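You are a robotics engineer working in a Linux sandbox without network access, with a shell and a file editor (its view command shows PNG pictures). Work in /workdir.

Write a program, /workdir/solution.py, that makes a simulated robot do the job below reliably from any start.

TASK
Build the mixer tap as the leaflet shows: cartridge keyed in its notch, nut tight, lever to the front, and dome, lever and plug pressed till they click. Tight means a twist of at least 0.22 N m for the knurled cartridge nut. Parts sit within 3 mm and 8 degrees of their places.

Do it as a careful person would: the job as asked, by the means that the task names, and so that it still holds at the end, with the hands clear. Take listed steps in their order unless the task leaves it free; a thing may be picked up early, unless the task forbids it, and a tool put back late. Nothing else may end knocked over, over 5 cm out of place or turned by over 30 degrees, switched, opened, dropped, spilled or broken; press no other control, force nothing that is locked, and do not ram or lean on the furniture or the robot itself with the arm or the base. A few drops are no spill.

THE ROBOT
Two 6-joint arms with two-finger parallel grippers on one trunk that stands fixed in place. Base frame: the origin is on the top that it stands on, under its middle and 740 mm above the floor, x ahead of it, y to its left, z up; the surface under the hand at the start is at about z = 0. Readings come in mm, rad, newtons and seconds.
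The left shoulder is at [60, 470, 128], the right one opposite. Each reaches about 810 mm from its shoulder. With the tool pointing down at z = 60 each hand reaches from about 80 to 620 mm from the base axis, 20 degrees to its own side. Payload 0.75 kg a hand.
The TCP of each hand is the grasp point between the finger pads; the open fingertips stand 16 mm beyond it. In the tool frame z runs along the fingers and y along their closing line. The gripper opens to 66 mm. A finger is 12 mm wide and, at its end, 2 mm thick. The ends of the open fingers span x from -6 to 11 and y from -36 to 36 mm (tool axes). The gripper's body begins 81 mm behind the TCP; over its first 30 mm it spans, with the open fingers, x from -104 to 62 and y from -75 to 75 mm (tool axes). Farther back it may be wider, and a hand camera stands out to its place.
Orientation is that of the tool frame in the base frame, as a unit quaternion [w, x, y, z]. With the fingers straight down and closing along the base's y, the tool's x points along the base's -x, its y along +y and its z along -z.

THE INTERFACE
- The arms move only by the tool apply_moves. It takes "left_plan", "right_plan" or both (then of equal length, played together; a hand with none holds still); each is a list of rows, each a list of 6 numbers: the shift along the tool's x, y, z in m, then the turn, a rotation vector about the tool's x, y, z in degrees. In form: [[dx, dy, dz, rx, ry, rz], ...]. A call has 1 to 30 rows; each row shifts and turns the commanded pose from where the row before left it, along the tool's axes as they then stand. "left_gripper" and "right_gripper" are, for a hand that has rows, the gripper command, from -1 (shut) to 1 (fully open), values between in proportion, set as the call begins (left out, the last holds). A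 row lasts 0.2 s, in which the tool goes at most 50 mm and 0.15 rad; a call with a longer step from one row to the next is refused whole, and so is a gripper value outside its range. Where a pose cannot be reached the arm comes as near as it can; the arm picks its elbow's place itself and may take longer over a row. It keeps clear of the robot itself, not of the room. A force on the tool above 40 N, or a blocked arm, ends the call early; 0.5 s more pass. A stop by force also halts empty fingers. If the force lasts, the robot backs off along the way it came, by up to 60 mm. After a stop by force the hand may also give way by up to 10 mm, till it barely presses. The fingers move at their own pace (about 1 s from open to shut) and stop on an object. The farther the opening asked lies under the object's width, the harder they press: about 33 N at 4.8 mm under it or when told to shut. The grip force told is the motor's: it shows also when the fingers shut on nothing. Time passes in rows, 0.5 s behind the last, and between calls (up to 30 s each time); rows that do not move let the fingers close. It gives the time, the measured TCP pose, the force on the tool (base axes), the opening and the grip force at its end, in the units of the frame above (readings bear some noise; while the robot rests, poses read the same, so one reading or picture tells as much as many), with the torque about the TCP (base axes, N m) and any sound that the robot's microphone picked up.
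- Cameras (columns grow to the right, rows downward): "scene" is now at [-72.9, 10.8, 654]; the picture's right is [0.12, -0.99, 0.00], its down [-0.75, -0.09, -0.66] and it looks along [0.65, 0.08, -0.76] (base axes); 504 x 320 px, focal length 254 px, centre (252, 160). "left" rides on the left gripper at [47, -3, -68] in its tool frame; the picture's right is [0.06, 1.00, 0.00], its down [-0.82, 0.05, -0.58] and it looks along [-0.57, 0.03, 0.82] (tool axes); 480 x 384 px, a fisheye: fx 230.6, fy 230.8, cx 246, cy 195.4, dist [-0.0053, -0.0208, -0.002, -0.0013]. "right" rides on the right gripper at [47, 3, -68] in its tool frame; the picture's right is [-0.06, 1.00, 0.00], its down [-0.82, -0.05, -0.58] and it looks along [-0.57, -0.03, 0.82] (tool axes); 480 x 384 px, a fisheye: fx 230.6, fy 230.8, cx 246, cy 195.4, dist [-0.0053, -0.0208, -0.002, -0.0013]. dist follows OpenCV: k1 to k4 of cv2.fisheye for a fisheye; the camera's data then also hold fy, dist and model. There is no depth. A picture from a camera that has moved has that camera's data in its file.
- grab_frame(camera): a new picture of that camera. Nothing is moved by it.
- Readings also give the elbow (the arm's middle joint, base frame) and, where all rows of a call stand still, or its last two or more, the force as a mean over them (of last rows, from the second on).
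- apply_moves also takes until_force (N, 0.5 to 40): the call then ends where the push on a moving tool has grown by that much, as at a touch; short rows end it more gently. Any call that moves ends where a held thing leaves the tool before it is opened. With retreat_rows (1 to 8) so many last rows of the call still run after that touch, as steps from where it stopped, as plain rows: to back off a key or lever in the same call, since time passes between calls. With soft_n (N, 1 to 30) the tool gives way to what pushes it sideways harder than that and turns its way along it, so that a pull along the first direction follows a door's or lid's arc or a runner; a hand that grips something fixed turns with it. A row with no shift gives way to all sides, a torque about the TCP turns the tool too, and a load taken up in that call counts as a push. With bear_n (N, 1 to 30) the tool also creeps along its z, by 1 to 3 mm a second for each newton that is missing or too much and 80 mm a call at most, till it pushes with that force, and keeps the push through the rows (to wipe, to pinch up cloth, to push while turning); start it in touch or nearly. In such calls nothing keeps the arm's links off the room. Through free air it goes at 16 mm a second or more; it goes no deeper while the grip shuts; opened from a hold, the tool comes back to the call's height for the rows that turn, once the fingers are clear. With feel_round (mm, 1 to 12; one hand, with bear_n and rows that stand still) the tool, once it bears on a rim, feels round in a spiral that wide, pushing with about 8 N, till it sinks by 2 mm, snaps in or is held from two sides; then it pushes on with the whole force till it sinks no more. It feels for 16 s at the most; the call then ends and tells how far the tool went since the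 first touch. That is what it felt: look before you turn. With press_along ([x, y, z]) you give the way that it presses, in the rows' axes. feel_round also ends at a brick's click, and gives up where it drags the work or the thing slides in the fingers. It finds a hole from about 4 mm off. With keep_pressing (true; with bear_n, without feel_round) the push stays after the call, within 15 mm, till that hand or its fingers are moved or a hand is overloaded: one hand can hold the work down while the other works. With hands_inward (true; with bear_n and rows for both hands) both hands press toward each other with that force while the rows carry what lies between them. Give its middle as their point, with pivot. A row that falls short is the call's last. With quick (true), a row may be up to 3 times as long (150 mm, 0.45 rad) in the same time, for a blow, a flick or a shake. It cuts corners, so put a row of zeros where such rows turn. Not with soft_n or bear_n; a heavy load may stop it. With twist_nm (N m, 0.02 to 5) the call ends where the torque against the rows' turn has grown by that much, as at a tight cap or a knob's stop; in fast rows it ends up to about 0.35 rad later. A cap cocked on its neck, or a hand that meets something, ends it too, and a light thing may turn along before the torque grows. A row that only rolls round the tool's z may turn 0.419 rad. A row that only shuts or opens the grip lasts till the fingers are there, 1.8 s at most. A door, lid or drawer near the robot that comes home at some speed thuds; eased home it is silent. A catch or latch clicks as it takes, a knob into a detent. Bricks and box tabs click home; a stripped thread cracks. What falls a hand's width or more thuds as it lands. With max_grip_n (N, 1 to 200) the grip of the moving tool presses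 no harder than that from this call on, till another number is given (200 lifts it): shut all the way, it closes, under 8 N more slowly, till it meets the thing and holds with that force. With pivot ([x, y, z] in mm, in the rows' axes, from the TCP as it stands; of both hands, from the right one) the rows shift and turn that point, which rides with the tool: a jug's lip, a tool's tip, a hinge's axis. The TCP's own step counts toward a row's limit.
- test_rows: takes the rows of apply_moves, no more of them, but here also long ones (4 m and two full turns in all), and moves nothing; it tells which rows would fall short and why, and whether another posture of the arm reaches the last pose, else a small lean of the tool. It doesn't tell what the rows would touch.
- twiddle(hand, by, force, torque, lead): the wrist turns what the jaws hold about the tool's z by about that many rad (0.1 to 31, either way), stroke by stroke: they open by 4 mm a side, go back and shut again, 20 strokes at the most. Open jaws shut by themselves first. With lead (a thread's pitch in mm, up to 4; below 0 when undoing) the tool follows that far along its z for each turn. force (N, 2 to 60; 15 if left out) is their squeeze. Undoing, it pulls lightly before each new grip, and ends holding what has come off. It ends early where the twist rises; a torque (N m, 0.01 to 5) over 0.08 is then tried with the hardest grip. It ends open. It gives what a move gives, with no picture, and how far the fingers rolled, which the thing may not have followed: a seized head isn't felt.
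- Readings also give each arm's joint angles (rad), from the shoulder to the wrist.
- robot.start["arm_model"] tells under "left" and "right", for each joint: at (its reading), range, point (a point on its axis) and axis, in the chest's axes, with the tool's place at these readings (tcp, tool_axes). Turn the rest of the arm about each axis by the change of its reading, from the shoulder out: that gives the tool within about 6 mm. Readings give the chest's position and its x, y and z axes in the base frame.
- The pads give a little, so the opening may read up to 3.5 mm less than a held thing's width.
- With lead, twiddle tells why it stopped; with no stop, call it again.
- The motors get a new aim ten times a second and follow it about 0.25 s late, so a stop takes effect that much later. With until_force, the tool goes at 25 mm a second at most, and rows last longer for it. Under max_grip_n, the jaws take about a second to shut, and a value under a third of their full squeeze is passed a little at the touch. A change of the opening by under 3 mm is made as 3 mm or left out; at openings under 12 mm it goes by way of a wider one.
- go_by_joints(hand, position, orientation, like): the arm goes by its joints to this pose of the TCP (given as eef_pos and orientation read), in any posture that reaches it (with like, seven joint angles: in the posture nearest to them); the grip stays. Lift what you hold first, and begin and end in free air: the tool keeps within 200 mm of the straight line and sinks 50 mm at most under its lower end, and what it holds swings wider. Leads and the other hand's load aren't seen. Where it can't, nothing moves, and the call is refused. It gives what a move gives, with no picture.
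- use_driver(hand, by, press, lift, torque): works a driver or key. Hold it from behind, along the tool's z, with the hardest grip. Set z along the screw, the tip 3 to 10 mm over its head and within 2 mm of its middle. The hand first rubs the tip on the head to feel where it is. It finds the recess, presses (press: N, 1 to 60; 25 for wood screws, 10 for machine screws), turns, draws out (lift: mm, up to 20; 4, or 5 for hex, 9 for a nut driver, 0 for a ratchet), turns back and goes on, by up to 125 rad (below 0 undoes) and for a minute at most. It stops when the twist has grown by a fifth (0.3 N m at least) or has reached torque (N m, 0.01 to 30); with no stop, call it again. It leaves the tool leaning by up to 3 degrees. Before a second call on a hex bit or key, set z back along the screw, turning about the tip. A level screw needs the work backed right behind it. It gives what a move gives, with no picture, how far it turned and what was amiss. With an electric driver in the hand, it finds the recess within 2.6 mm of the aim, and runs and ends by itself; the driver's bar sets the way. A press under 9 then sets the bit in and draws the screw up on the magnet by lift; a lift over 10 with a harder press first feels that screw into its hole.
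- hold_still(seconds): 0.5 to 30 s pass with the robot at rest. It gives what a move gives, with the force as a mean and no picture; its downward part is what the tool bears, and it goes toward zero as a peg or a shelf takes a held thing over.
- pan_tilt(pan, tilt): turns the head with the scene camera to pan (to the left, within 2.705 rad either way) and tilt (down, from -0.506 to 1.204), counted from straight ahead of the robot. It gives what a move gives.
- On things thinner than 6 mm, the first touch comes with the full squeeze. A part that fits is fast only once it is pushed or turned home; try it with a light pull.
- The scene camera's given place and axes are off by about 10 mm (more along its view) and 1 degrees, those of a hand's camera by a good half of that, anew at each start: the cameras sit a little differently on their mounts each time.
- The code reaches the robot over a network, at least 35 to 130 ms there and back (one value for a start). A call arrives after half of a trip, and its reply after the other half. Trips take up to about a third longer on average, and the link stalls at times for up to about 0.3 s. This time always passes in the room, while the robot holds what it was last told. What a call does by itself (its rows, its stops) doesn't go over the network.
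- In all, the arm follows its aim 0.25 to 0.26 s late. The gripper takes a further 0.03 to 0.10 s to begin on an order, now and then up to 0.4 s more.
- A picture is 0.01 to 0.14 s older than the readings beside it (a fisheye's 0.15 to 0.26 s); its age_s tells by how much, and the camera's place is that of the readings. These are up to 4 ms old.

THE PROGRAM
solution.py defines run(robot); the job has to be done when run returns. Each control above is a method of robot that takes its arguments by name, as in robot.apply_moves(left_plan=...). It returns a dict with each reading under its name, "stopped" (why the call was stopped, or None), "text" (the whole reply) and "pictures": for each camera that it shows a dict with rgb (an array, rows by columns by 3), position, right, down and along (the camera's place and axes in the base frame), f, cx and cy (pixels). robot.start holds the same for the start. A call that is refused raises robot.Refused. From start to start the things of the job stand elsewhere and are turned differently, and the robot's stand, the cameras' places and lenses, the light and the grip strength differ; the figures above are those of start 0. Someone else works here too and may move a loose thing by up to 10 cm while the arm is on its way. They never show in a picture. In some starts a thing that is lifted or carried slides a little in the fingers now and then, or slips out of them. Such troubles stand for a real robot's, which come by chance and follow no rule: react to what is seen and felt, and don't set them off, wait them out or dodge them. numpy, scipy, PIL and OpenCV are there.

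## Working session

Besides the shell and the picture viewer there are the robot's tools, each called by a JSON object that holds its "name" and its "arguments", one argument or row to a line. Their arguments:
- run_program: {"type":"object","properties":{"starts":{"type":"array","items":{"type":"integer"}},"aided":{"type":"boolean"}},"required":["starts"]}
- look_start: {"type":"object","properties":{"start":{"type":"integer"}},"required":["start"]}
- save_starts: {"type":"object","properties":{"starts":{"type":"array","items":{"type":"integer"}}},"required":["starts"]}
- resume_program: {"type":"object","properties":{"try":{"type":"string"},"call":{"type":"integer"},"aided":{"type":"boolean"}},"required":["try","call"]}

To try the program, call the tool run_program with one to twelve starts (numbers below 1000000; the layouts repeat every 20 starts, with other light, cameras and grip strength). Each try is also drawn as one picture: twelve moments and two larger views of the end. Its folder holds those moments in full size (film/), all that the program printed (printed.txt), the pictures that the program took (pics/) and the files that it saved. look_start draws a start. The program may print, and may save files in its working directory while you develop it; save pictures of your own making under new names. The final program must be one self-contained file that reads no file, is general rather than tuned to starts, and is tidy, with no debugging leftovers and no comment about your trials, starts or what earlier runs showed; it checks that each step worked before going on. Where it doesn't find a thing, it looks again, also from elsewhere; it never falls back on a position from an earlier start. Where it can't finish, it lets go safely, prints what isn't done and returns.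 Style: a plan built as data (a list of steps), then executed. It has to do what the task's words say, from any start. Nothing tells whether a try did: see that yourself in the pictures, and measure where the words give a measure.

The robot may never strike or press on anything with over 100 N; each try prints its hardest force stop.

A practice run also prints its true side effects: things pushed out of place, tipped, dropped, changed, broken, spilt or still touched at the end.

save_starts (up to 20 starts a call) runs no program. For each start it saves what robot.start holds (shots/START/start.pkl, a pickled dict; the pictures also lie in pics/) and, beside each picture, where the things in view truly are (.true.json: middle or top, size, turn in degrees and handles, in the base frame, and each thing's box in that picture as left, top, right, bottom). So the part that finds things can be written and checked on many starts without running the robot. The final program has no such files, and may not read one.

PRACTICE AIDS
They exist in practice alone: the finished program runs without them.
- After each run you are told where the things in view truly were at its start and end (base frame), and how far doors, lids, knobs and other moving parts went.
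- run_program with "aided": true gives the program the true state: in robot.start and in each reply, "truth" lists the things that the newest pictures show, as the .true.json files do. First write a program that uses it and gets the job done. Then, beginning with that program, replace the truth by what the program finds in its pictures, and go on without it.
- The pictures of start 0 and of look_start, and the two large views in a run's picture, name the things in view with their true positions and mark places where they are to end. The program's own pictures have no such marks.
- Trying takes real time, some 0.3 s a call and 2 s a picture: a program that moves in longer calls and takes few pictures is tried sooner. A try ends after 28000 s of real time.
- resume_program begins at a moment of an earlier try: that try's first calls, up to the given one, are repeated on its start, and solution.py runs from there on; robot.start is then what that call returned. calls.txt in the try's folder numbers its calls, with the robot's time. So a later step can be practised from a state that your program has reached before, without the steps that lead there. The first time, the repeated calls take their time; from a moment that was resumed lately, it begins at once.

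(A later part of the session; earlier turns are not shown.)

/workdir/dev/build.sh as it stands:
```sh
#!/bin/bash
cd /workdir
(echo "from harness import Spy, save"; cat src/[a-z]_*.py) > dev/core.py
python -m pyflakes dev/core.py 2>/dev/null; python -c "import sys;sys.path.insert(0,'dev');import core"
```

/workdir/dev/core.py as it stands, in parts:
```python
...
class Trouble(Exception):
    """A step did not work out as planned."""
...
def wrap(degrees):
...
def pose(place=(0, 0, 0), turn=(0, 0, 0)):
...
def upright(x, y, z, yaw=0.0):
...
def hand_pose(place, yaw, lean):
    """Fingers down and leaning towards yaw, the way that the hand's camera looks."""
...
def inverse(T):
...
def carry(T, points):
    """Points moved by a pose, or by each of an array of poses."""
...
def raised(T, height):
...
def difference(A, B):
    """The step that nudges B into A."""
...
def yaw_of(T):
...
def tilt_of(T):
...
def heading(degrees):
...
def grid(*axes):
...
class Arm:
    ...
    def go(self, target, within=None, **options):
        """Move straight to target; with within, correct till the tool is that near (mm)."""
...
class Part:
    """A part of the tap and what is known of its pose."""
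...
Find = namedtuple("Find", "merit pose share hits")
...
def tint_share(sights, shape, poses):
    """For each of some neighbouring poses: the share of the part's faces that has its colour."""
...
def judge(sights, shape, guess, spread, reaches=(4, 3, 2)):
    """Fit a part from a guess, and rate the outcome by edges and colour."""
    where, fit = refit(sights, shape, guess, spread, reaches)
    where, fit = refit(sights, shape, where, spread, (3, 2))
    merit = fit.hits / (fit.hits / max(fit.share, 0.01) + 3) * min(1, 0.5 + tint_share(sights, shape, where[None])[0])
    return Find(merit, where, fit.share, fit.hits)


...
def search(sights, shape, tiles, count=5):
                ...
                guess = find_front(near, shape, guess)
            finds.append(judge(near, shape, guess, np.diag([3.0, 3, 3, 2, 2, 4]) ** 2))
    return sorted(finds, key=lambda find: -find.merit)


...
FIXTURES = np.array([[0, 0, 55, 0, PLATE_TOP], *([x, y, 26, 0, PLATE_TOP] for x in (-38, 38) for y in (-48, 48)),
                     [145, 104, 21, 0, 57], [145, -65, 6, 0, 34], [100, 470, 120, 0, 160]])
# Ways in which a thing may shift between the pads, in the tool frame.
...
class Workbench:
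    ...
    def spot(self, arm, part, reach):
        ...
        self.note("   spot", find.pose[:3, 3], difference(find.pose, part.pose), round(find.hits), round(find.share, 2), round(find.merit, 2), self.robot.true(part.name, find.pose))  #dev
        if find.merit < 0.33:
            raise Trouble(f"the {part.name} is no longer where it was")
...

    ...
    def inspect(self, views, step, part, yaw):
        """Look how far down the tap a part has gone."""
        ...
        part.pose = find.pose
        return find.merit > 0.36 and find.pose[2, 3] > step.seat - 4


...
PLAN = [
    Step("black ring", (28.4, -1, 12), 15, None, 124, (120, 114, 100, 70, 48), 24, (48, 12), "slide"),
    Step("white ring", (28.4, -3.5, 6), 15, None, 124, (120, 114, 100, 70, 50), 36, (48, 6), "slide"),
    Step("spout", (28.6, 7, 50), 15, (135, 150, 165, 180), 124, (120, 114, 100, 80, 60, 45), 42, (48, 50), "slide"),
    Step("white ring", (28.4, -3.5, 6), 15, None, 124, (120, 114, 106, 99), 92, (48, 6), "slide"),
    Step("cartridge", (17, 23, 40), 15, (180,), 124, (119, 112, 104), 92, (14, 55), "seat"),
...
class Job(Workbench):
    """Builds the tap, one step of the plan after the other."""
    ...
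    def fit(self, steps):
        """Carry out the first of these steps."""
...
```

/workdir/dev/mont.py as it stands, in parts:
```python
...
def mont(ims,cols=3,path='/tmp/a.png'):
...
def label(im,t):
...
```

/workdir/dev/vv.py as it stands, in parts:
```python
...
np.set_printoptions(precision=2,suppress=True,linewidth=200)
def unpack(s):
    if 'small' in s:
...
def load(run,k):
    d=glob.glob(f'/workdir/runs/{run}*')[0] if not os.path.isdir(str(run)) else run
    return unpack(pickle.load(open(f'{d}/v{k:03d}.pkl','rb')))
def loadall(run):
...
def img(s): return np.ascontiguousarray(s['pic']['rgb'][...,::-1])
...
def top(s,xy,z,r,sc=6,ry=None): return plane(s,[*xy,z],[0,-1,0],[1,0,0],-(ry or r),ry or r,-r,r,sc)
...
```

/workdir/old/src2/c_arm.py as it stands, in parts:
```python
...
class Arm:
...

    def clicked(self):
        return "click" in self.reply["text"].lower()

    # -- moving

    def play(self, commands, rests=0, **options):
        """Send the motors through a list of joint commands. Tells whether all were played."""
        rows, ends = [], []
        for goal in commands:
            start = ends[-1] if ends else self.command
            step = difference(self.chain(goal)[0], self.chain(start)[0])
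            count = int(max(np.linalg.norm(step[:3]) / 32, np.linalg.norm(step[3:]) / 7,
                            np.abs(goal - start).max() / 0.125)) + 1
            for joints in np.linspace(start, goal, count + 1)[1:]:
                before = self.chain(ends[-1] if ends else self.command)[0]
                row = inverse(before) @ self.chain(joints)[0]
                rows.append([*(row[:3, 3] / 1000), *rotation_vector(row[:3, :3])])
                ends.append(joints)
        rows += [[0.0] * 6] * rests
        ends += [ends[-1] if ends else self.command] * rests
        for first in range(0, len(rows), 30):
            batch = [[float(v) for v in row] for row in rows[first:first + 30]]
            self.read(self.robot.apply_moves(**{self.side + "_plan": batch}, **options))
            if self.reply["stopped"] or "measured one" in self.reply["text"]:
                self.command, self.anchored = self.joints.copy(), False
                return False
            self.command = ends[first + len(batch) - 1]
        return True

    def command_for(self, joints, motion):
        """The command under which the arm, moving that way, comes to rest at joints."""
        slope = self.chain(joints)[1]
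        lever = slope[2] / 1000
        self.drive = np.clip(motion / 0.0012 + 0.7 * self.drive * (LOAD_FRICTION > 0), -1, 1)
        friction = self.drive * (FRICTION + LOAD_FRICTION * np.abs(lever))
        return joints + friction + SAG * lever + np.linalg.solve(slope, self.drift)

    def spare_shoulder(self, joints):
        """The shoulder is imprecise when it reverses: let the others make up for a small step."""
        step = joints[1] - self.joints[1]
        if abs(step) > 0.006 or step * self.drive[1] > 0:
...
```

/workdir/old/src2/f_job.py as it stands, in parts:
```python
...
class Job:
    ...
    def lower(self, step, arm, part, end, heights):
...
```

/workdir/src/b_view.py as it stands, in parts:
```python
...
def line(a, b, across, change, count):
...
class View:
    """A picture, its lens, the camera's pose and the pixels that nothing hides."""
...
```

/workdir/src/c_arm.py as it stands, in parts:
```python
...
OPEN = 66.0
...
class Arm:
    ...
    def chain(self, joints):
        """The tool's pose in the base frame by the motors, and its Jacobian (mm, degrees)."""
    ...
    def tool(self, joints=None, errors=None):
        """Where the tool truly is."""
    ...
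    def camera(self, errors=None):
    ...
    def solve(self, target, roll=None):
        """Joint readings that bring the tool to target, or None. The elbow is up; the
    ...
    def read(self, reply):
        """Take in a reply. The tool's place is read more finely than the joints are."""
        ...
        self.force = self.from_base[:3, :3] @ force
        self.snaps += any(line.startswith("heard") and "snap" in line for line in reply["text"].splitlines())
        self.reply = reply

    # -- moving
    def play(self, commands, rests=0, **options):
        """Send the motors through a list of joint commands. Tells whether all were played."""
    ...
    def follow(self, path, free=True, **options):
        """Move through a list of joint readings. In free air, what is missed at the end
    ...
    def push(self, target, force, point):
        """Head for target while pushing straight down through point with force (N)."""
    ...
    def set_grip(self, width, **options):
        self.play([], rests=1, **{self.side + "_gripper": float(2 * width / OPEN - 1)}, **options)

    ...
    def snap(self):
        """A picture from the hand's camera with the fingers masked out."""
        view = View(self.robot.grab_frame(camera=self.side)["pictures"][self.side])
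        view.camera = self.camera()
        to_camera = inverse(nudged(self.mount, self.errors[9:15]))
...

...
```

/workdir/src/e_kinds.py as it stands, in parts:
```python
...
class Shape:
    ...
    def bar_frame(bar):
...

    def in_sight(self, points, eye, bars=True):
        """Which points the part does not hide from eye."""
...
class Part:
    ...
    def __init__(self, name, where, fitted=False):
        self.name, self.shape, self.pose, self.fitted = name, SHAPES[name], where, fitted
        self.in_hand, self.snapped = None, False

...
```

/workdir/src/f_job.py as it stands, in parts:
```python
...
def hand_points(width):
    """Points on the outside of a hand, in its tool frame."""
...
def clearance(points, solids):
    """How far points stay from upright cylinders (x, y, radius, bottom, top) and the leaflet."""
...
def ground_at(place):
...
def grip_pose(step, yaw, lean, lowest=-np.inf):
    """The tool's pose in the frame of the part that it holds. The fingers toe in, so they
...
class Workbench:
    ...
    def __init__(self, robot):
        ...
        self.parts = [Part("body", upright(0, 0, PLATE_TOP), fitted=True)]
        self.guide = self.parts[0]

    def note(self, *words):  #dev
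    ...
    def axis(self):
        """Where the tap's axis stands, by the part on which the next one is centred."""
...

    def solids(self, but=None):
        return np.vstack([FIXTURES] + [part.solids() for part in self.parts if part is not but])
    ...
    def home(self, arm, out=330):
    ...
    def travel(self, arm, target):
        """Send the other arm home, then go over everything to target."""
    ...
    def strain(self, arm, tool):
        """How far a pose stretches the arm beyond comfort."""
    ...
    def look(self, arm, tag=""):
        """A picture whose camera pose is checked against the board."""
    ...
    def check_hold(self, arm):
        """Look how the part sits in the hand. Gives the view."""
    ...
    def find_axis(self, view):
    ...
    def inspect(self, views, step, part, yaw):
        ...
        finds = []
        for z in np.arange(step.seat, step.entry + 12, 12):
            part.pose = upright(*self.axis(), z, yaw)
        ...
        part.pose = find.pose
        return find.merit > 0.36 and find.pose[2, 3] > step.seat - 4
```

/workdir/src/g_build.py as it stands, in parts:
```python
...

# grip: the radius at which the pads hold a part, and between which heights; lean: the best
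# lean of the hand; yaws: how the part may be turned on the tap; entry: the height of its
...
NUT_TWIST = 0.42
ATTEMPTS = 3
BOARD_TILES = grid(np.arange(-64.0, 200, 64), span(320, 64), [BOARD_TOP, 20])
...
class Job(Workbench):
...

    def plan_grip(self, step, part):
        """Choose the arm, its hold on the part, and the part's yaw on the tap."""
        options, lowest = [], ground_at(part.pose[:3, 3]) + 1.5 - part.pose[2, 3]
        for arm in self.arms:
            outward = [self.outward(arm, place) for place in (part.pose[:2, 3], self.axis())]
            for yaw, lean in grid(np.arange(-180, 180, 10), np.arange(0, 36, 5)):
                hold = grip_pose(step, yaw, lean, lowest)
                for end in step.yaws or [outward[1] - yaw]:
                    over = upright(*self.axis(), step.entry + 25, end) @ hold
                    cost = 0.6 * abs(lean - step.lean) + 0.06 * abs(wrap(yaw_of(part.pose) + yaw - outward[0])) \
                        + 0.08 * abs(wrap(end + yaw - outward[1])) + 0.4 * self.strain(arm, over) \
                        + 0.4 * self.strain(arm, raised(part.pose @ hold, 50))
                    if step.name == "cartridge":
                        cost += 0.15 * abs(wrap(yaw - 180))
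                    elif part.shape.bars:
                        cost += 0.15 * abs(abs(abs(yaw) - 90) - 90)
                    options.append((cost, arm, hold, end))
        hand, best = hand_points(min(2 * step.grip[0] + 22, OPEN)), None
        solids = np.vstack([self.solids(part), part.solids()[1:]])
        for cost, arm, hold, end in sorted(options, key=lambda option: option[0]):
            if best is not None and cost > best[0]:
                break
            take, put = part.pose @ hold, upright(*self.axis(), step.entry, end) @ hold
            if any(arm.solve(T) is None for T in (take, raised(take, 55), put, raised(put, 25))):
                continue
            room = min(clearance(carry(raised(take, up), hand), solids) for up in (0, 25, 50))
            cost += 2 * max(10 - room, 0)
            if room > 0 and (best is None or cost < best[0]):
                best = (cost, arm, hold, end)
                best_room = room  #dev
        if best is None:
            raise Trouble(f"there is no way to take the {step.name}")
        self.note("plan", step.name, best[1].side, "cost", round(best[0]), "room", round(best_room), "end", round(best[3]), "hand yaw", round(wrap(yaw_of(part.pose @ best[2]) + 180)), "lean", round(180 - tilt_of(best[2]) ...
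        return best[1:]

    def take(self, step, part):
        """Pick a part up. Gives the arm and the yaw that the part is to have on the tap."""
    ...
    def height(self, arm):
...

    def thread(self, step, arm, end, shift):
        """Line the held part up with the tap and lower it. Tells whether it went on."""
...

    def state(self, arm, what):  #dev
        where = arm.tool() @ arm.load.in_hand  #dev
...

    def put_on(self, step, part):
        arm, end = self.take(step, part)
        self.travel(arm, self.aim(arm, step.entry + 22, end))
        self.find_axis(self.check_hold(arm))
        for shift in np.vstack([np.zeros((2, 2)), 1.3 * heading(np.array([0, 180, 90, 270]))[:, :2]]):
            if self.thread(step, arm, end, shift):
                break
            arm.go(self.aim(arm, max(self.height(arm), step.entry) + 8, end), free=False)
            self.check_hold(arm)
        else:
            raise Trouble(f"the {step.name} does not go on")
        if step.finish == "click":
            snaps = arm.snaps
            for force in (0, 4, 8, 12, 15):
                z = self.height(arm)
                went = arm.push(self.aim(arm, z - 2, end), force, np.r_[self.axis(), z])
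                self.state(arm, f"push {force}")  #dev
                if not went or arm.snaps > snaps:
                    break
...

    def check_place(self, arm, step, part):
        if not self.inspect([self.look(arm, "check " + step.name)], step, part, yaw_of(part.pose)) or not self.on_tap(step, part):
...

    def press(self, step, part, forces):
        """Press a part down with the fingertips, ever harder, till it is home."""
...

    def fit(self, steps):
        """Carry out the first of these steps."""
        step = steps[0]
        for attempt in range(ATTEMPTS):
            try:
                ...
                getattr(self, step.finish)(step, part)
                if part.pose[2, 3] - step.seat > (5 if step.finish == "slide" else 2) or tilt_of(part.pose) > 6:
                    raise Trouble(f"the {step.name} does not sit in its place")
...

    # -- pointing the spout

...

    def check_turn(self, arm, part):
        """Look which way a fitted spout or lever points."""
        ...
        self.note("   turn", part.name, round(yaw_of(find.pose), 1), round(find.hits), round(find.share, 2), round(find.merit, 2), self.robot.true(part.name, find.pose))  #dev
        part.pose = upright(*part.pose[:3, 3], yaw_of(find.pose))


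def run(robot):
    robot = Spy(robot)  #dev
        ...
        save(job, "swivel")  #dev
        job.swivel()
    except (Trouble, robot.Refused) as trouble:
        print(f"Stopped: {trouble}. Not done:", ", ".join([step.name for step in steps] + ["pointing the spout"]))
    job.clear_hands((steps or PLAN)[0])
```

```bash
cd /workdir; for r in 010_start0 012_start0; do echo == $r; grep -B6 -A2 "left the tool" runs/$r/log.txt | cut -c1-220; done; ls runs/030_start0 | head -20; ls runs/ | tr '\n' ' '; ls runs/030_start0/film
```

```text
== 010_start0
[84 108s] look 23 spot white ring (58, 0.67) [-0.23 -0.2  -0.25 -0.04  0.02  0.  ]
[84 108s]    spot [-29.82 230.31  20.01] [-0.6   0.16 -0.17 -0.12 -0.14 -0.  ] 65 0.78
[84 108s]    at [-10.13  14.37  -3.91   4.62   3.14   0.12]
[85 109s]    shut 49.3 33.0 [-10.11  14.39  -4.06   4.54   3.21   0.2 ]
[86 109s] look 24 hold white ring (60, 0.78) [0.07 0.04 0.08 0.01 0.01 0.03]
[86 109s]    hold 49.3 [ 0.62 -2.12 -0.07 -0.01 -0.07  0.01] 63 0.8 in hand [23.   -0.54 10.66] tilt 0.6
[87 111s]    >> apply_moves {} stopped in row 4 (left hand): the held thing left the tool; the commanded pose is now the measured one | stopped in row 4 (left hand): the held thing left the tool; the commanded pose is no
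[88 111s] look 25 hold white ring (31, 0.83) [-0.09  0.24  0.15  0.    0.03 -0.05]
[88 111s]    hold 0.0 [ 0.27  0.45 -1.24  0.14 -3.7  -0.06] 6 0.08 in hand [23.28 -0.09  9.42] tilt 10.2
== 012_start0
[100 123s]    hold 55.8 [ 0.06 -0.33  0.15 -0.51  0.22  0.5 ] 45 0.48 in hand [17.31 -0.34 48.36] tilt 2.7
[102 125s] look 5 hold spout (44, 0.59) [ 0.11 -0.01  0.    0.11 -0.07 -0.04]
[102 125s]    hold 56.1 [ 3.22 -0.51  0.69  0.92  3.33 -2.7 ] 9 0.1 in hand [20.53 -0.84 49.06] tilt 1.7
[102 125s]       TRUE swivel spout [420.0, 201.0, 52.0] 90.0 29 [-34.0, 138.0] {}
[102 125s] CHECKPOINT took2 call 102
[102 125s] route left [-31.53  33.34 197.18] room 32 top 217
[103 126s]    >> apply_moves {} stopped in row 1 (left hand): the held thing left the tool; the commanded pose is now the measured one | stopped in row 1 (left hand): the held thing left the tool; the commanded pose is n
calls.txt
ck_step0.pkl
ck_step1.pkl
ck_step2.pkl
film
film.png
log.txt
pics
printed.txt
replies.txt
solution.py
v001.pkl
v002.pkl
v003.pkl
v004.pkl
v005.pkl
v006.pkl
v007.pkl
v008.pkl
v009.pkl
002_start4 003_start0 004_start0 005_start0 006_start1 006_start12 006_start7 007_start0 008_start0 009_start0 010_start0 011_start0 012_start0 013_start0 014_start0 015_start0 016_start0 017_start0 018_start0 019_start0 020_start0 021_start0 022_start0 023_start0 024_start0 025_start0 026_start0 027_start0 028_start0 028_start1 028_start2 029_start11 029_start12 029_start16 029_start17 029_start19 029_start3 029_start4 029_start6 030_start0 031_start1 031_start11 031_start12 031_start17 031_start4 031_start6 00_0s.png
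01_26s.png
02_58s.png
03_85s.png
04_112s.png
05_147s.png
06_185s.png
07_232s.png
08_295s.png
09_429s.png
10_562s.png
11_694s.png
```

View /workdir/start0/pics/000_scene.png

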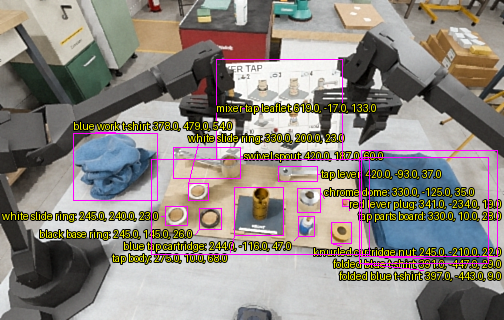

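```bash
cd /workdir; cat dev/mont.py; grep "survey" runs/031_start1/log.txt | grep look | sed -n '11,22p' | cut -c1-100; cd dev; cat > /tmp/t.py <<'E'
import sys; sys.path.insert(0,'/workdir/dev')
from vv import *
S=loadall('031_start1')
ks=[k for k,s in S.items() if s['tag']=='survey']
print(ks)
ims=[]
for k in ks[10:15]:
    ims.append(top(S[k],(55,160),12,130,sc=2,ry=150))
mont(ims,3)
E
python /tmp/t.py
```

```text
import cv2,numpy as np,pickle,sys
def mont(ims,cols=3,path='/tmp/a.png'):
    h=max(i.shape[0] for i in ims); w=max(i.shape[1] for i in ims)
    ims=[cv2.copyMakeBorder(i,0,h-i.shape[0],0,w-i.shape[1],0) for i in ims]
    while len(ims)%cols: ims.append(np.zeros_like(ims[0]))
    cv2.imwrite(path,np.vstack([np.hstack(ims[r:r+cols]) for r in range(0,len(ims),cols)]))
def bgr(s): return np.ascontiguousarray(s['pic']['rgb'][...,::-1])
def label(im,t):
    im=np.ascontiguousarray(im); cv2.putText(im,str(t),(4,16),0,0.55,(0,0,0),3); cv2.putText(im,str(t),(4,16),0,0.55,(0,255,255),1); return im
[209 252s] look 58 survey (131, 0.81) [-0.2   0.17  0.15 -0.18  0.   -0.13]
[212 255s] look 59 survey (80, 0.77) [-0.   -0.06  0.06 -0.02  0.02  0.03]
[214 258s] look 60 survey (137, 0.84) [-0.17 -0.32  0.06  0.01  0.14  0.11]
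[216 261s] look 61 survey (113, 0.78) [ 0.04  0.49  0.24  0.06 -0.02 -0.16]
[218 263s] look 62 survey (132, 0.76) [ 0.03  0.15 -0.32 -0.14 -0.11 -0.  ]
[223 271s] look 63 survey (162, 0.89) [ 0.07  0.3   0.15  0.13 -0.01  0.01]
[226 274s] look 64 survey (77, 0.74) [ 0.1  -0.32  0.24 -0.01  0.01  0.03]
[228 277s] look 65 survey (130, 0.86) [-0.2   0.01 -0.08  0.05  0.01 -0.05]
[230 279s] look 66 survey (124, 0.82) [-0.27 -0.01 -0.16 -0.1   0.07  0.07]
[232 282s] look 67 survey (158, 0.81) [ 0.18  0.27  0.05 -0.03 -0.05 -0.09]
[266 330s] look 72 survey (112, 0.76) [ 0.15 -0.12 -0.36 -0.02 -0.23 -0.08]
[269 333s] look 73 survey (73, 0.72) [ 0.03  0.06  0.15  0.04  0.03 -0.01]
[3, 4, 5, 6, 7, 8, 9, 10, 11, 12]Traceback (most recent call last):
  File "/tmp/t.py", line 9, in <module>
    mont(ims,3)
    ~~~~^^^^^^^
  File "/workdir/dev/mont.py", line 3, in mont
    h=max(i.shape[0] for i in ims); w=max(i.shape[1] for i in ims)
ValueError: max() iterable argument is empty
```

```bash
cd /workdir; ls runs/031_start1 | wc -l; ls runs/031_start1 | tr '\n' ' ' | cut -c1-1200; echo; du -sh runs/031_start1 runs; ls runs/031_start1/pics | wc -l; ls runs/031_start1/pics | sed -n '1,8p;100,104p'; df -h /workdir | tail -1
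```

```text
155
calls.txt ck_step0.pkl ck_step1.pkl ck_step2.pkl ck_step3.pkl ck_step4.pkl ck_step5.pkl film film.png log.txt pics printed.txt replies.txt solution.py v001.pkl v002.pkl v003.pkl v004.pkl v005.pkl v006.pkl v007.pkl v008.pkl v009.pkl v010.pkl v011.pkl v012.pkl v013.pkl v014.pkl v015.pkl v016.pkl v017.pkl v018.pkl v019.pkl v020.pkl v021.pkl v022.pkl v023.pkl v024.pkl v025.pkl v026.pkl v027.pkl v028.pkl v029.pkl v030.pkl v031.pkl v032.pkl v033.pkl v034.pkl v035.pkl v036.pkl v037.pkl v038.pkl v039.pkl v040.pkl v041.pkl v042.pkl v043.pkl v044.pkl v045.pkl v046.pkl v047.pkl v048.pkl v049.pkl v050.pkl v051.pkl v052.pkl v053.pkl v054.pkl v055.pkl v056.pkl v057.pkl v058.pkl v059.pkl v060.pkl v061.pkl v062.pkl v063.pkl v064.pkl v065.pkl v066.pkl v067.pkl v068.pkl v069.pkl v070.pkl v071.pkl v072.pkl v073.pkl v074.pkl v075.pkl v076.pkl v077.pkl v078.pkl v079.pkl v080.pkl v081.pkl v082.pkl v083.pkl v084.pkl v085.pkl v086.pkl v087.pkl v088.pkl v089.pkl v090.pkl v091.pkl v092.pkl v093.pkl v094.pkl v095.pkl v096.pkl v097.pkl v098.pkl v099.pkl v100.pkl v101.pkl v102.pkl v103.pkl v104.pkl v105.pkl v106.pkl v107.pkl v108.pkl v109.pkl v110.pkl v111.pkl v112.pkl v113.pkl v114.pkl v115.pkl v116.pkl v117.

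130M	runs/031_start1
2.2G	runs
288
000_left.json
000_left.png
000_right.json
000_right.png
000_scene.json
000_scene.png
001_left.json
001_left.png
185_left.png
198_left.json
198_left.png
202_left.json
202_left.png
/dev/vda        252G  4.0G   78G   5% /
```

```bash
cd /workdir; python - <<'E'
s=open('dev/vv.py').read()
s=s.replace("d=glob.glob(f'/workdir/runs/{run}*')[0] if not os.path.isdir(str(run)) else run","d=rundir(run)").replace("d=glob.glob(f'/workdir/runs/{run}*')[0]\n","d=rundir(run)\n")
s=s.replace("def unpack(s):","def rundir(run): return f'/workdir/runs/{run}' if os.path.isdir(f'/workdir/runs/{run}') else glob.glob(f'/workdir/runs/{run}*')[0]\ndef unpack(s):")
open('dev/vv.py','w').write(s)
E
cat > /tmp/t.py <<'E'
import sys; sys.path.insert(0,'/workdir/dev')
from vv import *
ims=[top(load('031_start1',k),(55,160),20,120,sc=2.5,ry=130) for k in (58,59)]
mont(ims,2)
E
python /tmp/t.py
```

```text
(no output)
```

View /tmp/a.png

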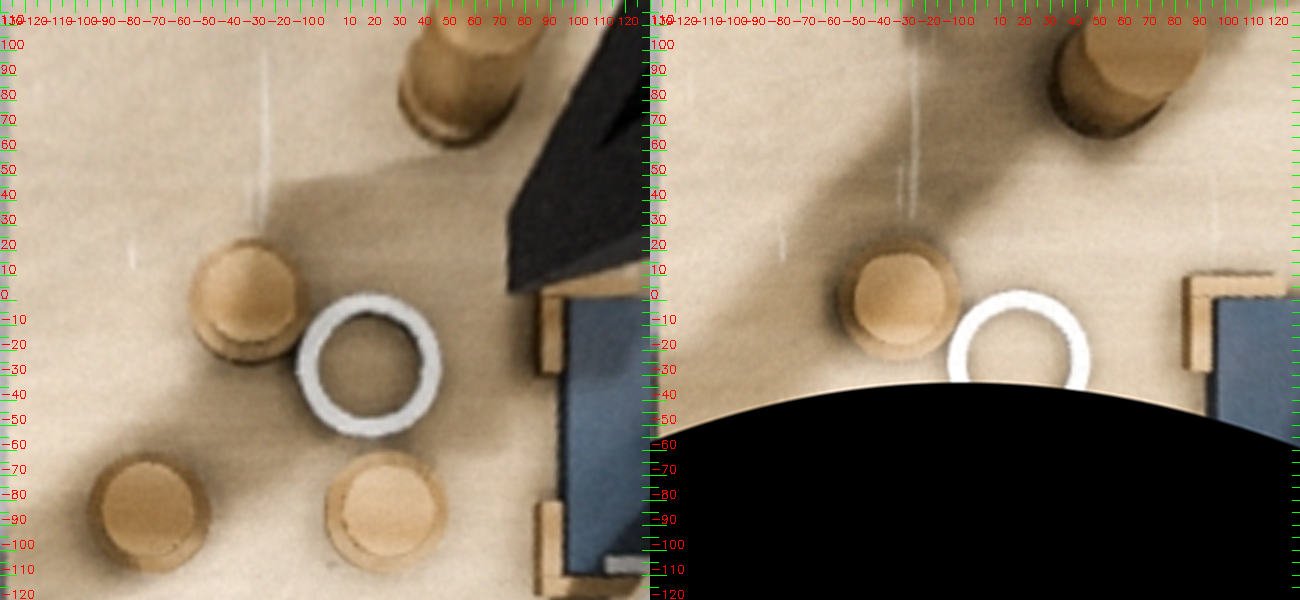

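```bash
cd /workdir; cp -r src old/src3; python - <<'E'
import re
def sub(path, old, new, count=1):
    s=open(path).read()
    assert old in s, (path, old)
    open(path,'w').write(s.replace(old,new,count))
# grip clip
sub('src/c_arm.py','float(2 * width / OPEN - 1)','float(np.clip(2 * width / OPEN - 1, -1, 1))')
# merit by edges only; colour in the search
sub('src/e_kinds.py','''    """Fit a part from a guess, and rate the outcome by edges and colour."""''','''    """Fit a part from a guess, and rate the outcome by the edges that it explains."""''')
sub('src/e_kinds.py','''    merit = fit.hits / (fit.hits / max(fit.share, 0.01) + 3) * min(1, 0.5 + tint_share(sights, shape, where[None])[0])
    return Find(merit, where, fit.share, fit.hits)''','''    return Find(fit.hits / (fit.hits / max(fit.share, 0.01) + 3), where, fit.share, fit.hits)''')
sub('src/e_kinds.py','''            finds.append(judge(near, shape, guess, np.diag([3.0, 3, 3, 2, 2, 4]) ** 2))
''','''            find = judge(near, shape, guess, np.diag([3.0, 3, 3, 2, 2, 4]) ** 2)
            finds.append(find._replace(merit=find.merit * min(1, 0.5 + tint_share(near, shape, find.pose[None])[0])))
''')
sub('src/f_job.py','''                     [145, 104, 21, 0, 57], [145, -65, 6, 0, 34], [100, 470, 120, 0, 160]])''','''                     *([x, y, radius, 0, top] for x, y in ((-30, 135), (-30, 230), (55, 190)) for radius, top in ((24, 20), (18, 26))),
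                     [145, 104, 21, 0, 57], [145, -65, 6, 0, 34], [100, 470, 120, 0, 160]])''')
sub('src/f_job.py','if find.merit < 0.33:','if find.merit < 0.38:')
sub('src/f_job.py','return find.merit > 0.36 and','return find.merit > 0.43 and')
E
cat > /tmp/t.py <<'E'
import sys; sys.path.insert(0,'/workdir/dev')
from vv import *
import core
class R:
    def log(s,*a): print(*a)
    def true(s,*a): return ''
for run,ks,stepi in (('031_start1',range(58,68),3),('031_start1',range(72,82),3),('031_start1',range(3,13),0)):
    S=[load(run,k) for k in ks]
    j=Job.__new__(Job); j.robot=R()
    j.parts=[Part(n,T,True) for n,T in S[0]['parts'] if np.hypot(*T[:2,3])<5]
    j.guide=j.parts[0]
    print([p.name for p in j.parts])
    near=[s['view'] for s in S if s['view'].registered and np.hypot(*s['view'].camera[:2,3])<220]
    st=PLAN[stepi]
    print(len(near), j.inspect(near,st,Part(st.name,upright(0,0,st.seat)),0))
E
bash dev/build.sh; python /tmp/t.py
```

```text
['body', 'white ring', 'black ring', 'spout']
   inspect white ring [ 0.44  0.42 87.85] tilt 2.3 yaw 0.4 197 0.53 [0.53 0.41 0.3  0.26] 
8 False
['body', 'white ring', 'black ring', 'spout']
   inspect white ring [ 0.04 -0.24 87.84] tilt 2.2 yaw 0.2 195 0.55 [0.54 0.45 0.3  0.26] 
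8 False
['body']
   inspect black ring [ 0.41 -0.4  16.85] tilt 1.1 yaw 0.0 124 0.29 [0.29 0.22 0.24 0.19 0.28 0.26 0.24 0.23 0.23 0.22] 
8 False
```

```bash
cd /workdir; cat > /tmp/t.py <<'E'
import sys; sys.path.insert(0,'/workdir/dev')
from vv import *
S=loadall('031_start6')
for k,s in S.items():
    if 'spout' in s['tag']: print(k,s['tag'],[ (t['centre'],t['yaw'],t['tilt']) for t in s['truth'] if 'spout' in t['name']])
ks=[k for k,s in S.items() if 'spout' in s['tag']]
mont([label(img(S[k])[::-1,::-1],k) for k in (ks[1],ks[4],ks[-1])]+[label(cv2.resize(cv2.imread('/workdir/runs/031_start6/film/'+sorted(os.listdir('/workdir/runs/031_start6/film'))[-1]),None,fx=.7,fy=.7),'end')],2)
E
python /tmp/t.py
```

```text
33 spot spout [([425.0, 219.0, 52.0], -103.0, 3)]
34 spot spout [([425.0, 219.0, 52.0], -103.0, 3)]
35 spot spout [([425.0, 219.0, 52.0], -103.0, 3)]
46 spot spout [([425.0, 219.0, 52.0], -103.0, 3)]
47 spot spout [([425.0, 219.0, 52.0], -103.0, 3)]
48 spot spout [([425.0, 219.0, 52.0], -103.0, 3)]
49 hold spout [([425.0, 220.0, 53.0], -103.0, 2)]
50 hold spout [([423.0, 219.0, 56.0], -102.0, 5)]
51 hold spout [([422.0, 218.0, 62.0], -101.0, 9)]
52 hold spout [([423.0, 219.0, 69.0], -98.0, 13)]
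53 hold spout [([430.0, 220.0, 75.0], -90.0, 18)]
```

View /tmp/a.png

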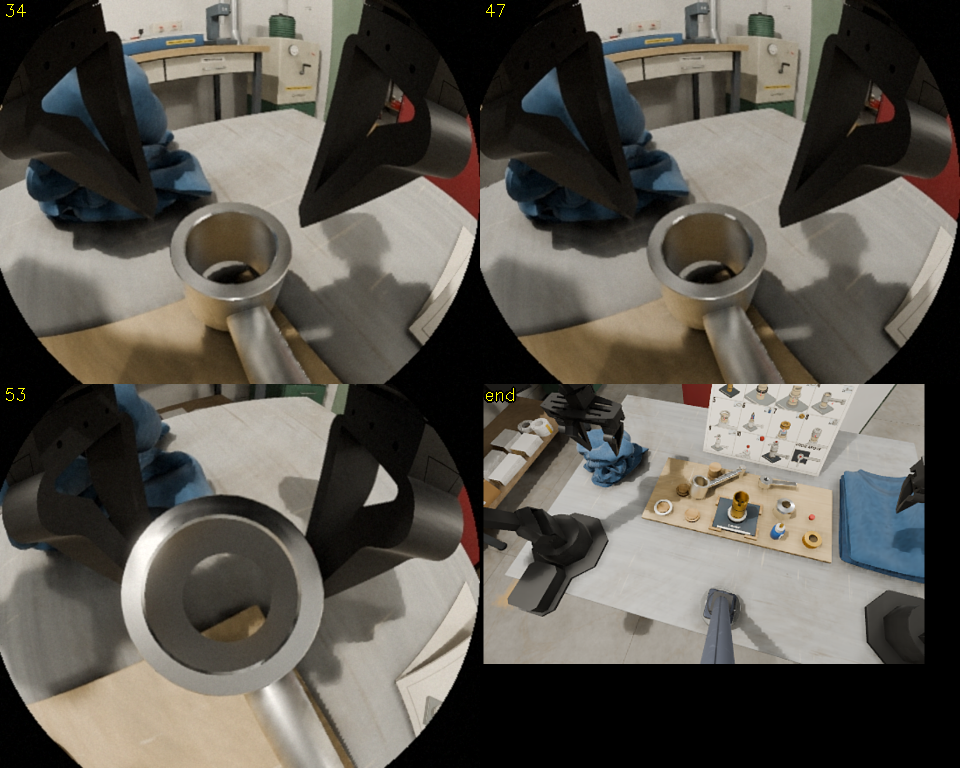

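```bash
cd /workdir; python - <<'E'
def sub(path, old, new, count=1):
    s=open(path).read()
    assert old in s, (path, old)
    open(path,'w').write(s.replace(old,new,count))
def between(path, a, b, new):
    s=open(path).read()
    i=s.index(a); j=s.index(b,i)
    open(path,'w').write(s[:i]+new+s[j:])
E_='src/e_kinds.py';F='src/f_job.py';G='src/g_build.py'
sub(E_,'''    def in_sight(self, points, eye, bars=True):''','''    def bar_gap(self, points):
        """How far points stay from the bars."""
        gap = np.inf
        for bar in self.bars:
            a, b, _ = self.bar_frame(bar)
            along = np.clip((points - a) @ (b - a) / ((b - a) @ (b - a)), 0, 1)
            gap = min(gap, np.linalg.norm(points - a - np.outer(along, b - a), axis=1).min() - bar.width)
        return gap

    def in_sight(self, points, eye, bars=True):''')
sub(E_,'self.in_hand, self.snapped = None, False','self.in_hand = None')
sub(F,'find.pose[2, 3] > step.seat - 4','find.pose[2, 3] > step.seat - (2 if len(views) > 1 else 4)')
sub(F,'np.arange(step.seat, step.entry + 12, 12)','np.arange(step.seat, step.way[0] + 16, 12)')
sub(F,'''    def solids(self, but=None):''','''    def top(self):
        """The height of the tap's axis so far."""
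        return max(part.pose[2, 3] + part.shape.height for part in self.parts if part.fitted)

    def snaps(self):
        return sum(arm.snaps for arm in self.arms)

    def solids(self, but=None):''')
between(G,'# grip: the radius','ATTEMPTS','''# grip: the radius at which the pads hold a part, and between which heights; side: how far
# round from the part's front the hand looks; lean: the best lean of the hand; yaws: how the
# part may be turned on the tap; way: the height of its underside where it first fits
# closely, and those through which it is lowered; seat: where it ends; top: the opening and
# the height at which the fingertips press on it; finish: what makes it fast.
Step = namedtuple("Step", "name grip side lean yaws way seat top finish")
PLAN = [
    Step("black ring", (28.4, -1, 12), None, 15, None, (124, 119, 112, 98, 70, 48), 24, (48, 12), "slide"),
    Step("white ring", (28.4, -3.5, 6), None, 15, None, (124, 119, 112, 98, 70, 50), 36, (48, 6), "slide"),
    Step("spout", (28.6, 37, 50), 90, 15, (150, 165, 180, 195), (124, 119, 112, 98, 80, 60, 45), 42, (48, 50), "slide"),
    Step("white ring", (28.4, -3.5, 6), None, 15, None, (124, 119, 112, 105, 99), 92, (48, 6), "slide"),
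    Step("cartridge", (17, 23, 40), 180, 15, (180,), (124, 119, 112, 104), 92, (14, 55), "seat"),
    Step("nut", (24.5, 4, 19), None, 10, None, (132, 127, 121), 116, None, "screw"),
    Step("dome", (29, 18, 36), None, 10, None, (135, 130, 122, 112, 104), 98.6, (32, 45.3), "click"),
    Step("lever", (20.7, 4, 26), 180, 10, (180,), (162, 158, 155, 151), 148, (24, 25.6), "click"),
    Step("plug", (8.9, 7.5, 13), None, 10, None, (174, 172, 170), 166, (0, 14.6), "click"),
]
# Which way a fitted part is to point, and where the fingers go astride it (radius, height, width).
Aim = namedtuple("Aim", "name yaw radius height width")
AIMS = [Aim("spout", 270, 122, 62, 21), Aim("lever", 180, 72, 38, 15)]
# Where to try again around the axis when a part catches on a rim.
SHIFTS = np.vstack([np.zeros((2, 3)), 1.1 * heading(np.arange(0, 360, 90)), 1.9 * heading(np.arange(45, 360, 90))])[:, :2]
NUT_TWIST = 0.42
''')
sub(G,"part.pose[2, 3] < max(step.way[1], step.way[-1] + 2) \\\n            and tilt_of(part.pose) < 12","part.pose[2, 3] < step.way[1] + 1 \\\n            and tilt_of(part.pose) < 12")
between(G,'    def plan_grip(','    def take(','''    def plan_grip(self, step, part):
        """Choose the arm, its hold on the part, and the part's yaw on the tap."""
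        options, lowest = [], ground_at(part.pose[:3, 3]) + 1.5 - part.pose[2, 3]
        for arm in self.arms:
            outward = [self.outward(arm, place) for place in (part.pose[:2, 3], self.axis())]
            for yaw, lean in grid(np.arange(-180, 180, 10), np.arange(0, 36, 5)):
                hold = grip_pose(step, yaw, lean, lowest)
                for end in step.yaws or [outward[1] - yaw]:
                    over = upright(*self.axis(), self.top() + 25, end) @ hold
                    cost = 0.6 * abs(lean - step.lean) + 0.06 * abs(wrap(yaw_of(part.pose) + yaw - outward[0])) \\
                        + 0.08 * abs(wrap(end + yaw - outward[1])) + 0.4 * self.strain(arm, over) \\
                        + 0.4 * self.strain(arm, raised(part.pose @ hold, 50))
                    if step.side is not None:
                        cost += (0.8 if step.name == "spout" else 0.15) * abs(wrap(2 * (yaw - step.side))) / 2
                        cost += 0.1 * abs(abs(yaw) - step.side) * (step.name == "cartridge")
                    options.append((cost, arm, hold, end))
        hand, solids, best = hand_points(min(2 * step.grip[0] + 22, OPEN)), self.solids(part), None
        for cost, arm, hold, end in sorted(options, key=lambda option: option[0]):
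            if best is not None and cost > best[0]:
                break
            take, put = part.pose @ hold, upright(*self.axis(), self.top(), end) @ hold
            if any(arm.solve(T) is None for T in (take, raised(take, 55), put, raised(put, 25))):
                continue
            room = min(clearance(carry(raised(take, up), hand), solids) for up in (0, 25, 50))
            room = min(room, part.shape.bar_gap(carry(hold, hand)) + 7)
            cost += 2 * max(10 - room, 0)
            if room > 0 and (best is None or cost < best[0]):
                best = (cost, arm, hold, end)
                best_room = room  #dev
        if best is None:
            raise Trouble(f"there is no way to take the {step.name}")
        self.note("plan", step.name, best[1].side, "cost", round(best[0]), "room", round(best_room), "end", round(best[3]), "hand yaw", round(wrap(yaw_of(part.pose @ best[2]) + 180)), "lean", round(180 - tilt_of(best[2])))  #dev
        return best[1:]

''')
between(G,'    def thread(','    def state(','''    def lower(self, step, arm, end, shift):
        """Lower the held part along its way. Tells whether it got through."""
        start, drift = self.height(arm), arm.drift.copy()
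        for z in step.way[1:]:
            for _ in range(3):
                before = self.height(arm)
                if before < z + 2:
                    break
                went = arm.go(self.aim(arm, z, end, shift))
                self.state(arm, f"down {z}")  #dev
                if not went or self.height(arm) > max(before - 1, z + 2):
                    arm.drift = drift * went
                    return False
            if start > z == step.way[2]:
                self.check_hold(arm)
        return True

    def thread(self, step, arm, end):
        """Line the held part up with the tap and lower it, anew wherever it catches."""
        ledge = step.way[0]
        for shift in SHIFTS:
            arm.go(self.aim(arm, ledge + 11, end, shift))
            arm.go(self.aim(arm, ledge + 6, end, shift))
            self.find_axis(self.check_hold(arm))
            arm.go(self.aim(arm, ledge + 3, end, shift), within=1.2)
            self.state(arm, "over")  #dev
            if self.lower(step, arm, end, shift):
                return
            ledge = self.height(arm)
        raise Trouble(f"the {step.name} does not go on")

''')
between(G,'    def put_on(','    def check_place(','''    def put_on(self, step, part):
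        arm, end = self.take(step, part)
        self.travel(arm, self.aim(arm, self.top() + 22, end))
        self.find_axis(self.check_hold(arm))
        if self.top() > step.way[0] + 10:
            arm.go(self.aim(arm, self.top() + 4, end))
        self.thread(step, arm, end)
        if step.finish == "click":
            for force in (0, 4, 8, 12, 15):
                z = self.height(arm)
                if self.clicked() or not arm.push(self.aim(arm, z - 2, end), force, np.r_[self.axis(), z]):
                    break
                self.state(arm, f"push {force}")  #dev
            arm.go(arm.tool(), free=False)
        self.let_go(arm, max(self.top() + 20 - arm.tool()[2, 3], 28))
        self.check_place(arm, step, part)

''')
between(G,'    def press(','    def fit(','''    def clicked(self):
        return self.snaps() > self.snaps_before

    def press(self, step, part, forces):
        """Press a part down with the fingertips, ever harder, till it is home."""
        (width, top), options = step.top, []
        low = max(part.pose[2, 3] + top, 50)
        high = max(low, self.top()) + 22
        for arm, lean in product(self.arms, (5, 10, 15, 20, 25)):
            hold = hand_pose((0, 0, 0), self.outward(arm, self.axis()), lean) @ pose((-9, 0, -16))
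            over = pose((*self.axis(), high + 3)) @ hold
            room = min(clearance(carry(pose((*self.axis(), low)) @ hold, hand_points(width)[::3]), fitted.solids()[1:])
                       for fitted in self.parts if fitted.name == "spout") if step.seat > 42 else 10
            if arm.solve(over) is not None:
                options.append((lean + self.strain(arm, over) + 0.02 * np.linalg.norm(arm.tool()[:3, 3] - over[:3, 3])
                                + 3 * max(6 - room, 0), arm, hold))
        _, arm, hold = min(options, key=lambda option: option[0])

        def tips_at(z):
            return pose((*self.axis(), z)) @ hold

        def tips():
            return (arm.tool() @ inverse(hold))[2, 3]

        self.travel(arm, tips_at(high))
        self.find_axis(self.look(arm, "press " + step.name))
        arm.set_grip(width)
        arm.go(tips_at(low + 9))
        arm.go(tips_at(low + 4), within=1.2)
        for force in forces:
            z = tips()
            went = arm.push(tips_at(max(z - 2, 50)), force, np.r_[self.axis(), z])
            self.note("   press", force, (arm.tool() @ inverse(hold))[:3, 3] - [*self.axis(), top], arm.force, arm.width)  #dev
            if not went or (self.clicked() if step.finish == "click" else tips() < step.seat + top + 1.3 and z - tips() < 0.4):
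                break
        felt = tips() - top
        arm.go(tips_at(tips() + 8), free=False)
        self.let_go(arm, max(high - arm.tool()[2, 3], 15))
        self.check_place(arm, step, part)
        part.pose[2, 3] = min(part.pose[2, 3], max(felt, step.seat))

    def slide(self, step, part):
        if part.pose[2, 3] > step.seat + 4:
            self.press(step, part, (0, 2, 4, 4, 6, 6, 6, 6))

    def seat(self, step, part):
        self.press(step, part, (0, 0, 4, 8, 12, 15, 18, 21, 24, 27, 30, 33, 36))

    def click(self, step, part):
        if not self.clicked() or part.pose[2, 3] > step.seat + 3:
            self.snaps_before = self.snaps() if part.pose[2, 3] > step.seat + 5 else self.snaps_before
            self.press(step, part, (0, 0, 4, 8, 12, 16, 20, 24, 28, 32, 36, 42))
        if not self.clicked():
            raise Trouble(f"the {step.name} has not clicked")

    def screw(self, step, part):
        """Turn the nut down stroke by stroke with the wrist's roll, then tighten it."""
        def around(arm, z):
            return hand_pose((*self.axis(), z + 19), self.outward(arm, self.axis()), 0)

        def roll(angle, **options):
            return arm.play([np.r_[arm.command[:5], clockwise * angle]], rests=2, **options)

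        arm = min(self.arms, key=lambda arm: self.strain(arm, around(arm, 150)) - 0.05 * self.outward(arm, self.axis()))
        arm.set_grip(62)
        self.travel(arm, around(arm, self.top() - 7))
        self.find_axis(self.look(arm, "screw"))
        clockwise, tight = -np.sign(arm.chain(arm.joints)[1][5, 5]), False
        for stroke in range(7):
            z = max(part.pose[2, 3] - stroke, step.seat)
            arm.go(around(arm, z + 5) if stroke == 0 else hand_pose((*self.axis(), z + 24), yaw_of(arm.tool()) + 180, 0))
            roll(-2.8)
            arm.go(hand_pose((*self.axis(), z + 19), yaw_of(arm.tool()) + 180, 0), within=1.2)
            arm.set_grip(0, max_grip_n=20)
            arm.push(raised(arm.tool(), -1), 1.5, arm.tool()[:3, 3])
            loose = all(roll(angle, twist_nm=0.3) for angle in (-1.4, 0, 1.4, 2.7))
            self.note("   stroke", stroke, arm.side, loose, round(arm.joints[5], 2), arm.width, arm.force, arm.reply[arm.side + "_torque"], arm.tool()[:3, 3], self.robot.true("nut", part.pose))  #dev
            for _ in range(0 if loose else 10):
                roll(clockwise * arm.command[5] + 0.02)
                self.note("   tighten", round(arm.command[5] - arm.joints[5], 3), round(arm.joints[5], 3), arm.reply[arm.side + "_torque"])  #dev
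                tight = abs(arm.reply[arm.side + "_torque"][2]) > NUT_TWIST
                if tight:
                    break
            arm.set_grip(62, max_grip_n=200)
            if tight:
                break
        self.let_go(arm, 35)
        self.check_place(arm, step, part)
        if not tight:
            raise Trouble("the nut does not come tight")

''')
sub(G,'''        step = steps[0]
        for attempt''','''        step, self.snaps_before = steps[0], self.snaps()
        for attempt''')
sub(G,'(5 if step.finish == "slide" else 2) or tilt_of(part.pose) > 6','(4 if step.finish == "slide" else 3) or tilt_of(part.pose) > 6')
between(G,'    # -- pointing the spout','    def check_turn(','''    # -- pointing the spout and the lever

    def swivel(self, aim):
        """Swing a fitted part round with the fingers astride its tube or handle."""
        part = next(part for part in self.parts if part.name == aim.name)
        hand, solids = hand_points(aim.width + 30), self.solids(part)

        def astride(yaw, lean):
            return upright(*self.axis(), part.pose[2, 3], yaw) @ hand_pose((aim.radius, 0, aim.height), 180, lean)

        def reach(arm, lean, yaw):
            for end in np.r_[np.arange(yaw, aim.yaw, 5 if yaw < aim.yaw else -5), aim.yaw]:
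                joints = arm.solve(astride(end, lean))
                if joints is None or joints[4] < 0.55 or arm.solve(raised(astride(end, lean), 55)) is None \\
                        or clearance(carry(astride(end, lean), hand), solids) < 8:
                    break
                yaw = end
            return yaw

        for _ in range(5):
            yaw = yaw_of(part.pose) % 360
            _, arm, lean = min([(abs(reach(arm, lean, yaw) - aim.yaw) + 0.2 * abs(lean - 15)
                                 + 0.1 * self.strain(arm, astride(yaw, lean)), arm, lean)
                                for arm, lean in product(self.arms, (5, 10, 15, 20, 25))], key=lambda option: option[0])
            end = reach(arm, lean, yaw)
            self.note("swivel", part.name, arm.side, lean, yaw, end)  #dev
            arm.set_grip(aim.width + 30)
            self.travel(arm, raised(astride(yaw, lean), 55))
            if abs(wrap(self.check_turn(arm, part) - aim.yaw)) < 3:
                return
            yaw = yaw_of(part.pose) % 360
            arm.go(astride(yaw, lean))
            arm.set_grip(aim.width + 9)
            path = [arm.solve(astride(turn, lean), arm.joints[5]) for turn in np.linspace(yaw, end, int(abs(end - yaw) / 4) + 2)[1:]]
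            arm.follow([joints for joints in path if joints is not None], free=False)
            arm.go(astride(end, lean), free=False)
            arm.set_grip(aim.width + 2)
            self.note("   swept", arm.force, arm.width, difference(arm.tool(), astride(end, lean)))  #dev
            arm.set_grip(aim.width + 30)
            part.pose = upright(*part.pose[:3, 3], end)
            arm.go(raised(arm.tool(), 50))
            if abs(wrap(self.check_turn(arm, part) - aim.yaw)) < 3:
                return
        raise Trouble(f"the {aim.name} does not point the right way")

''')
sub(G,'''        part.pose = upright(*part.pose[:3, 3], yaw_of(find.pose))

''','''        part.pose = upright(*part.pose[:3, 3], yaw_of(find.pose))
        return yaw_of(part.pose)

''')
sub(G,'''        job.swivel()
''','''        for aim in AIMS:
            job.swivel(aim)
''')
E
grep -n "entry" src/*.py | grep -v "lambda entry"; bash dev/build.sh
```

```text
(no output)
```

```bash
cd /workdir; cat > dev/ed.py <<'E'
E_='/workdir/src/e_kinds.py';F='/workdir/src/f_job.py';G='/workdir/src/g_build.py';C='/workdir/src/c_arm.py';B='/workdir/src/b_view.py';A='/workdir/src/a_geom.py';D='/workdir/src/d_parts.py'
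def sub(path, old, new, count=1):
    s=open(path).read()
    assert old in s, (path, old)
    open(path,'w').write(s.replace(old,new,count))
def between(path, a, b, new):
    s=open(path).read()
    i=s.index(a); j=s.index(b,i)
    open(path,'w').write(s[:i]+new+s[j:])
E
cd dev; python - <<'E'
from ed import *
between(G,'            room = min(clearance(carry(pose((*self.axis(), low))','        _, arm, hold = min(options','''            if arm.solve(over) is not None:
                options.append((lean + self.strain(arm, over) + 0.02 * np.linalg.norm(arm.tool()[:3, 3] - over[:3, 3]), arm, hold))
''')
sub(G,'''        for force in forces:
            z = tips()''','''        for force in forces:
            z, snaps = tips(), self.snaps()''')
sub(G,'''            if not went or (self.clicked() if step.finish == "click" else tips() < step.seat + top + 1.3 and z - tips() < 0.4):
''','''            down = tips() < step.seat + top + 1.3 and z - tips() < 0.4
            if not went or self.snaps() > snaps or down and (step.finish != "click" or self.clicked()):
''')
sub(G,'''            self.snaps_before = self.snaps() if part.pose[2, 3] > step.seat + 5 else self.snaps_before
''','')
sub(G,'''        arm, end = self.take(step, part)
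''','''        arm, end = self.take(step, part)
        self.snaps_before = self.snaps()
''')
sub(C,'''        self.snaps += any(line.startswith("heard") and "snap" in line for line in reply["text"].splitlines())
        self.reply = reply
''','''        self.listen(reply)
        self.reply = reply

    def listen(self, reply):
        self.snaps += any(line.startswith("heard") and "snap" in line for line in reply["text"].splitlines())
''')
sub(C,'''        view = View(self.robot.grab_frame(camera=self.side)["pictures"][self.side])
''','''        reply = self.robot.grab_frame(camera=self.side)
        self.listen(reply)
        view = View(reply["pictures"][self.side])
''')
sub(F,"        self.guide = self.parts[0]\n","        self.guide, self.snaps_before = self.parts[0], 0\n")
sub(G,'''    job.clear_hands((steps or PLAN)[0])''','''    try:
        job.clear_hands((steps or PLAN)[0])
    except (Trouble, robot.Refused) as trouble:
        print(f"The hands could not be taken clear: {trouble}")''')
E
cd ..; bash dev/build.sh; grep -h "heard" runs/031*/replies.txt | sort | uniq -c
```

```text
      3 heard: snap
```

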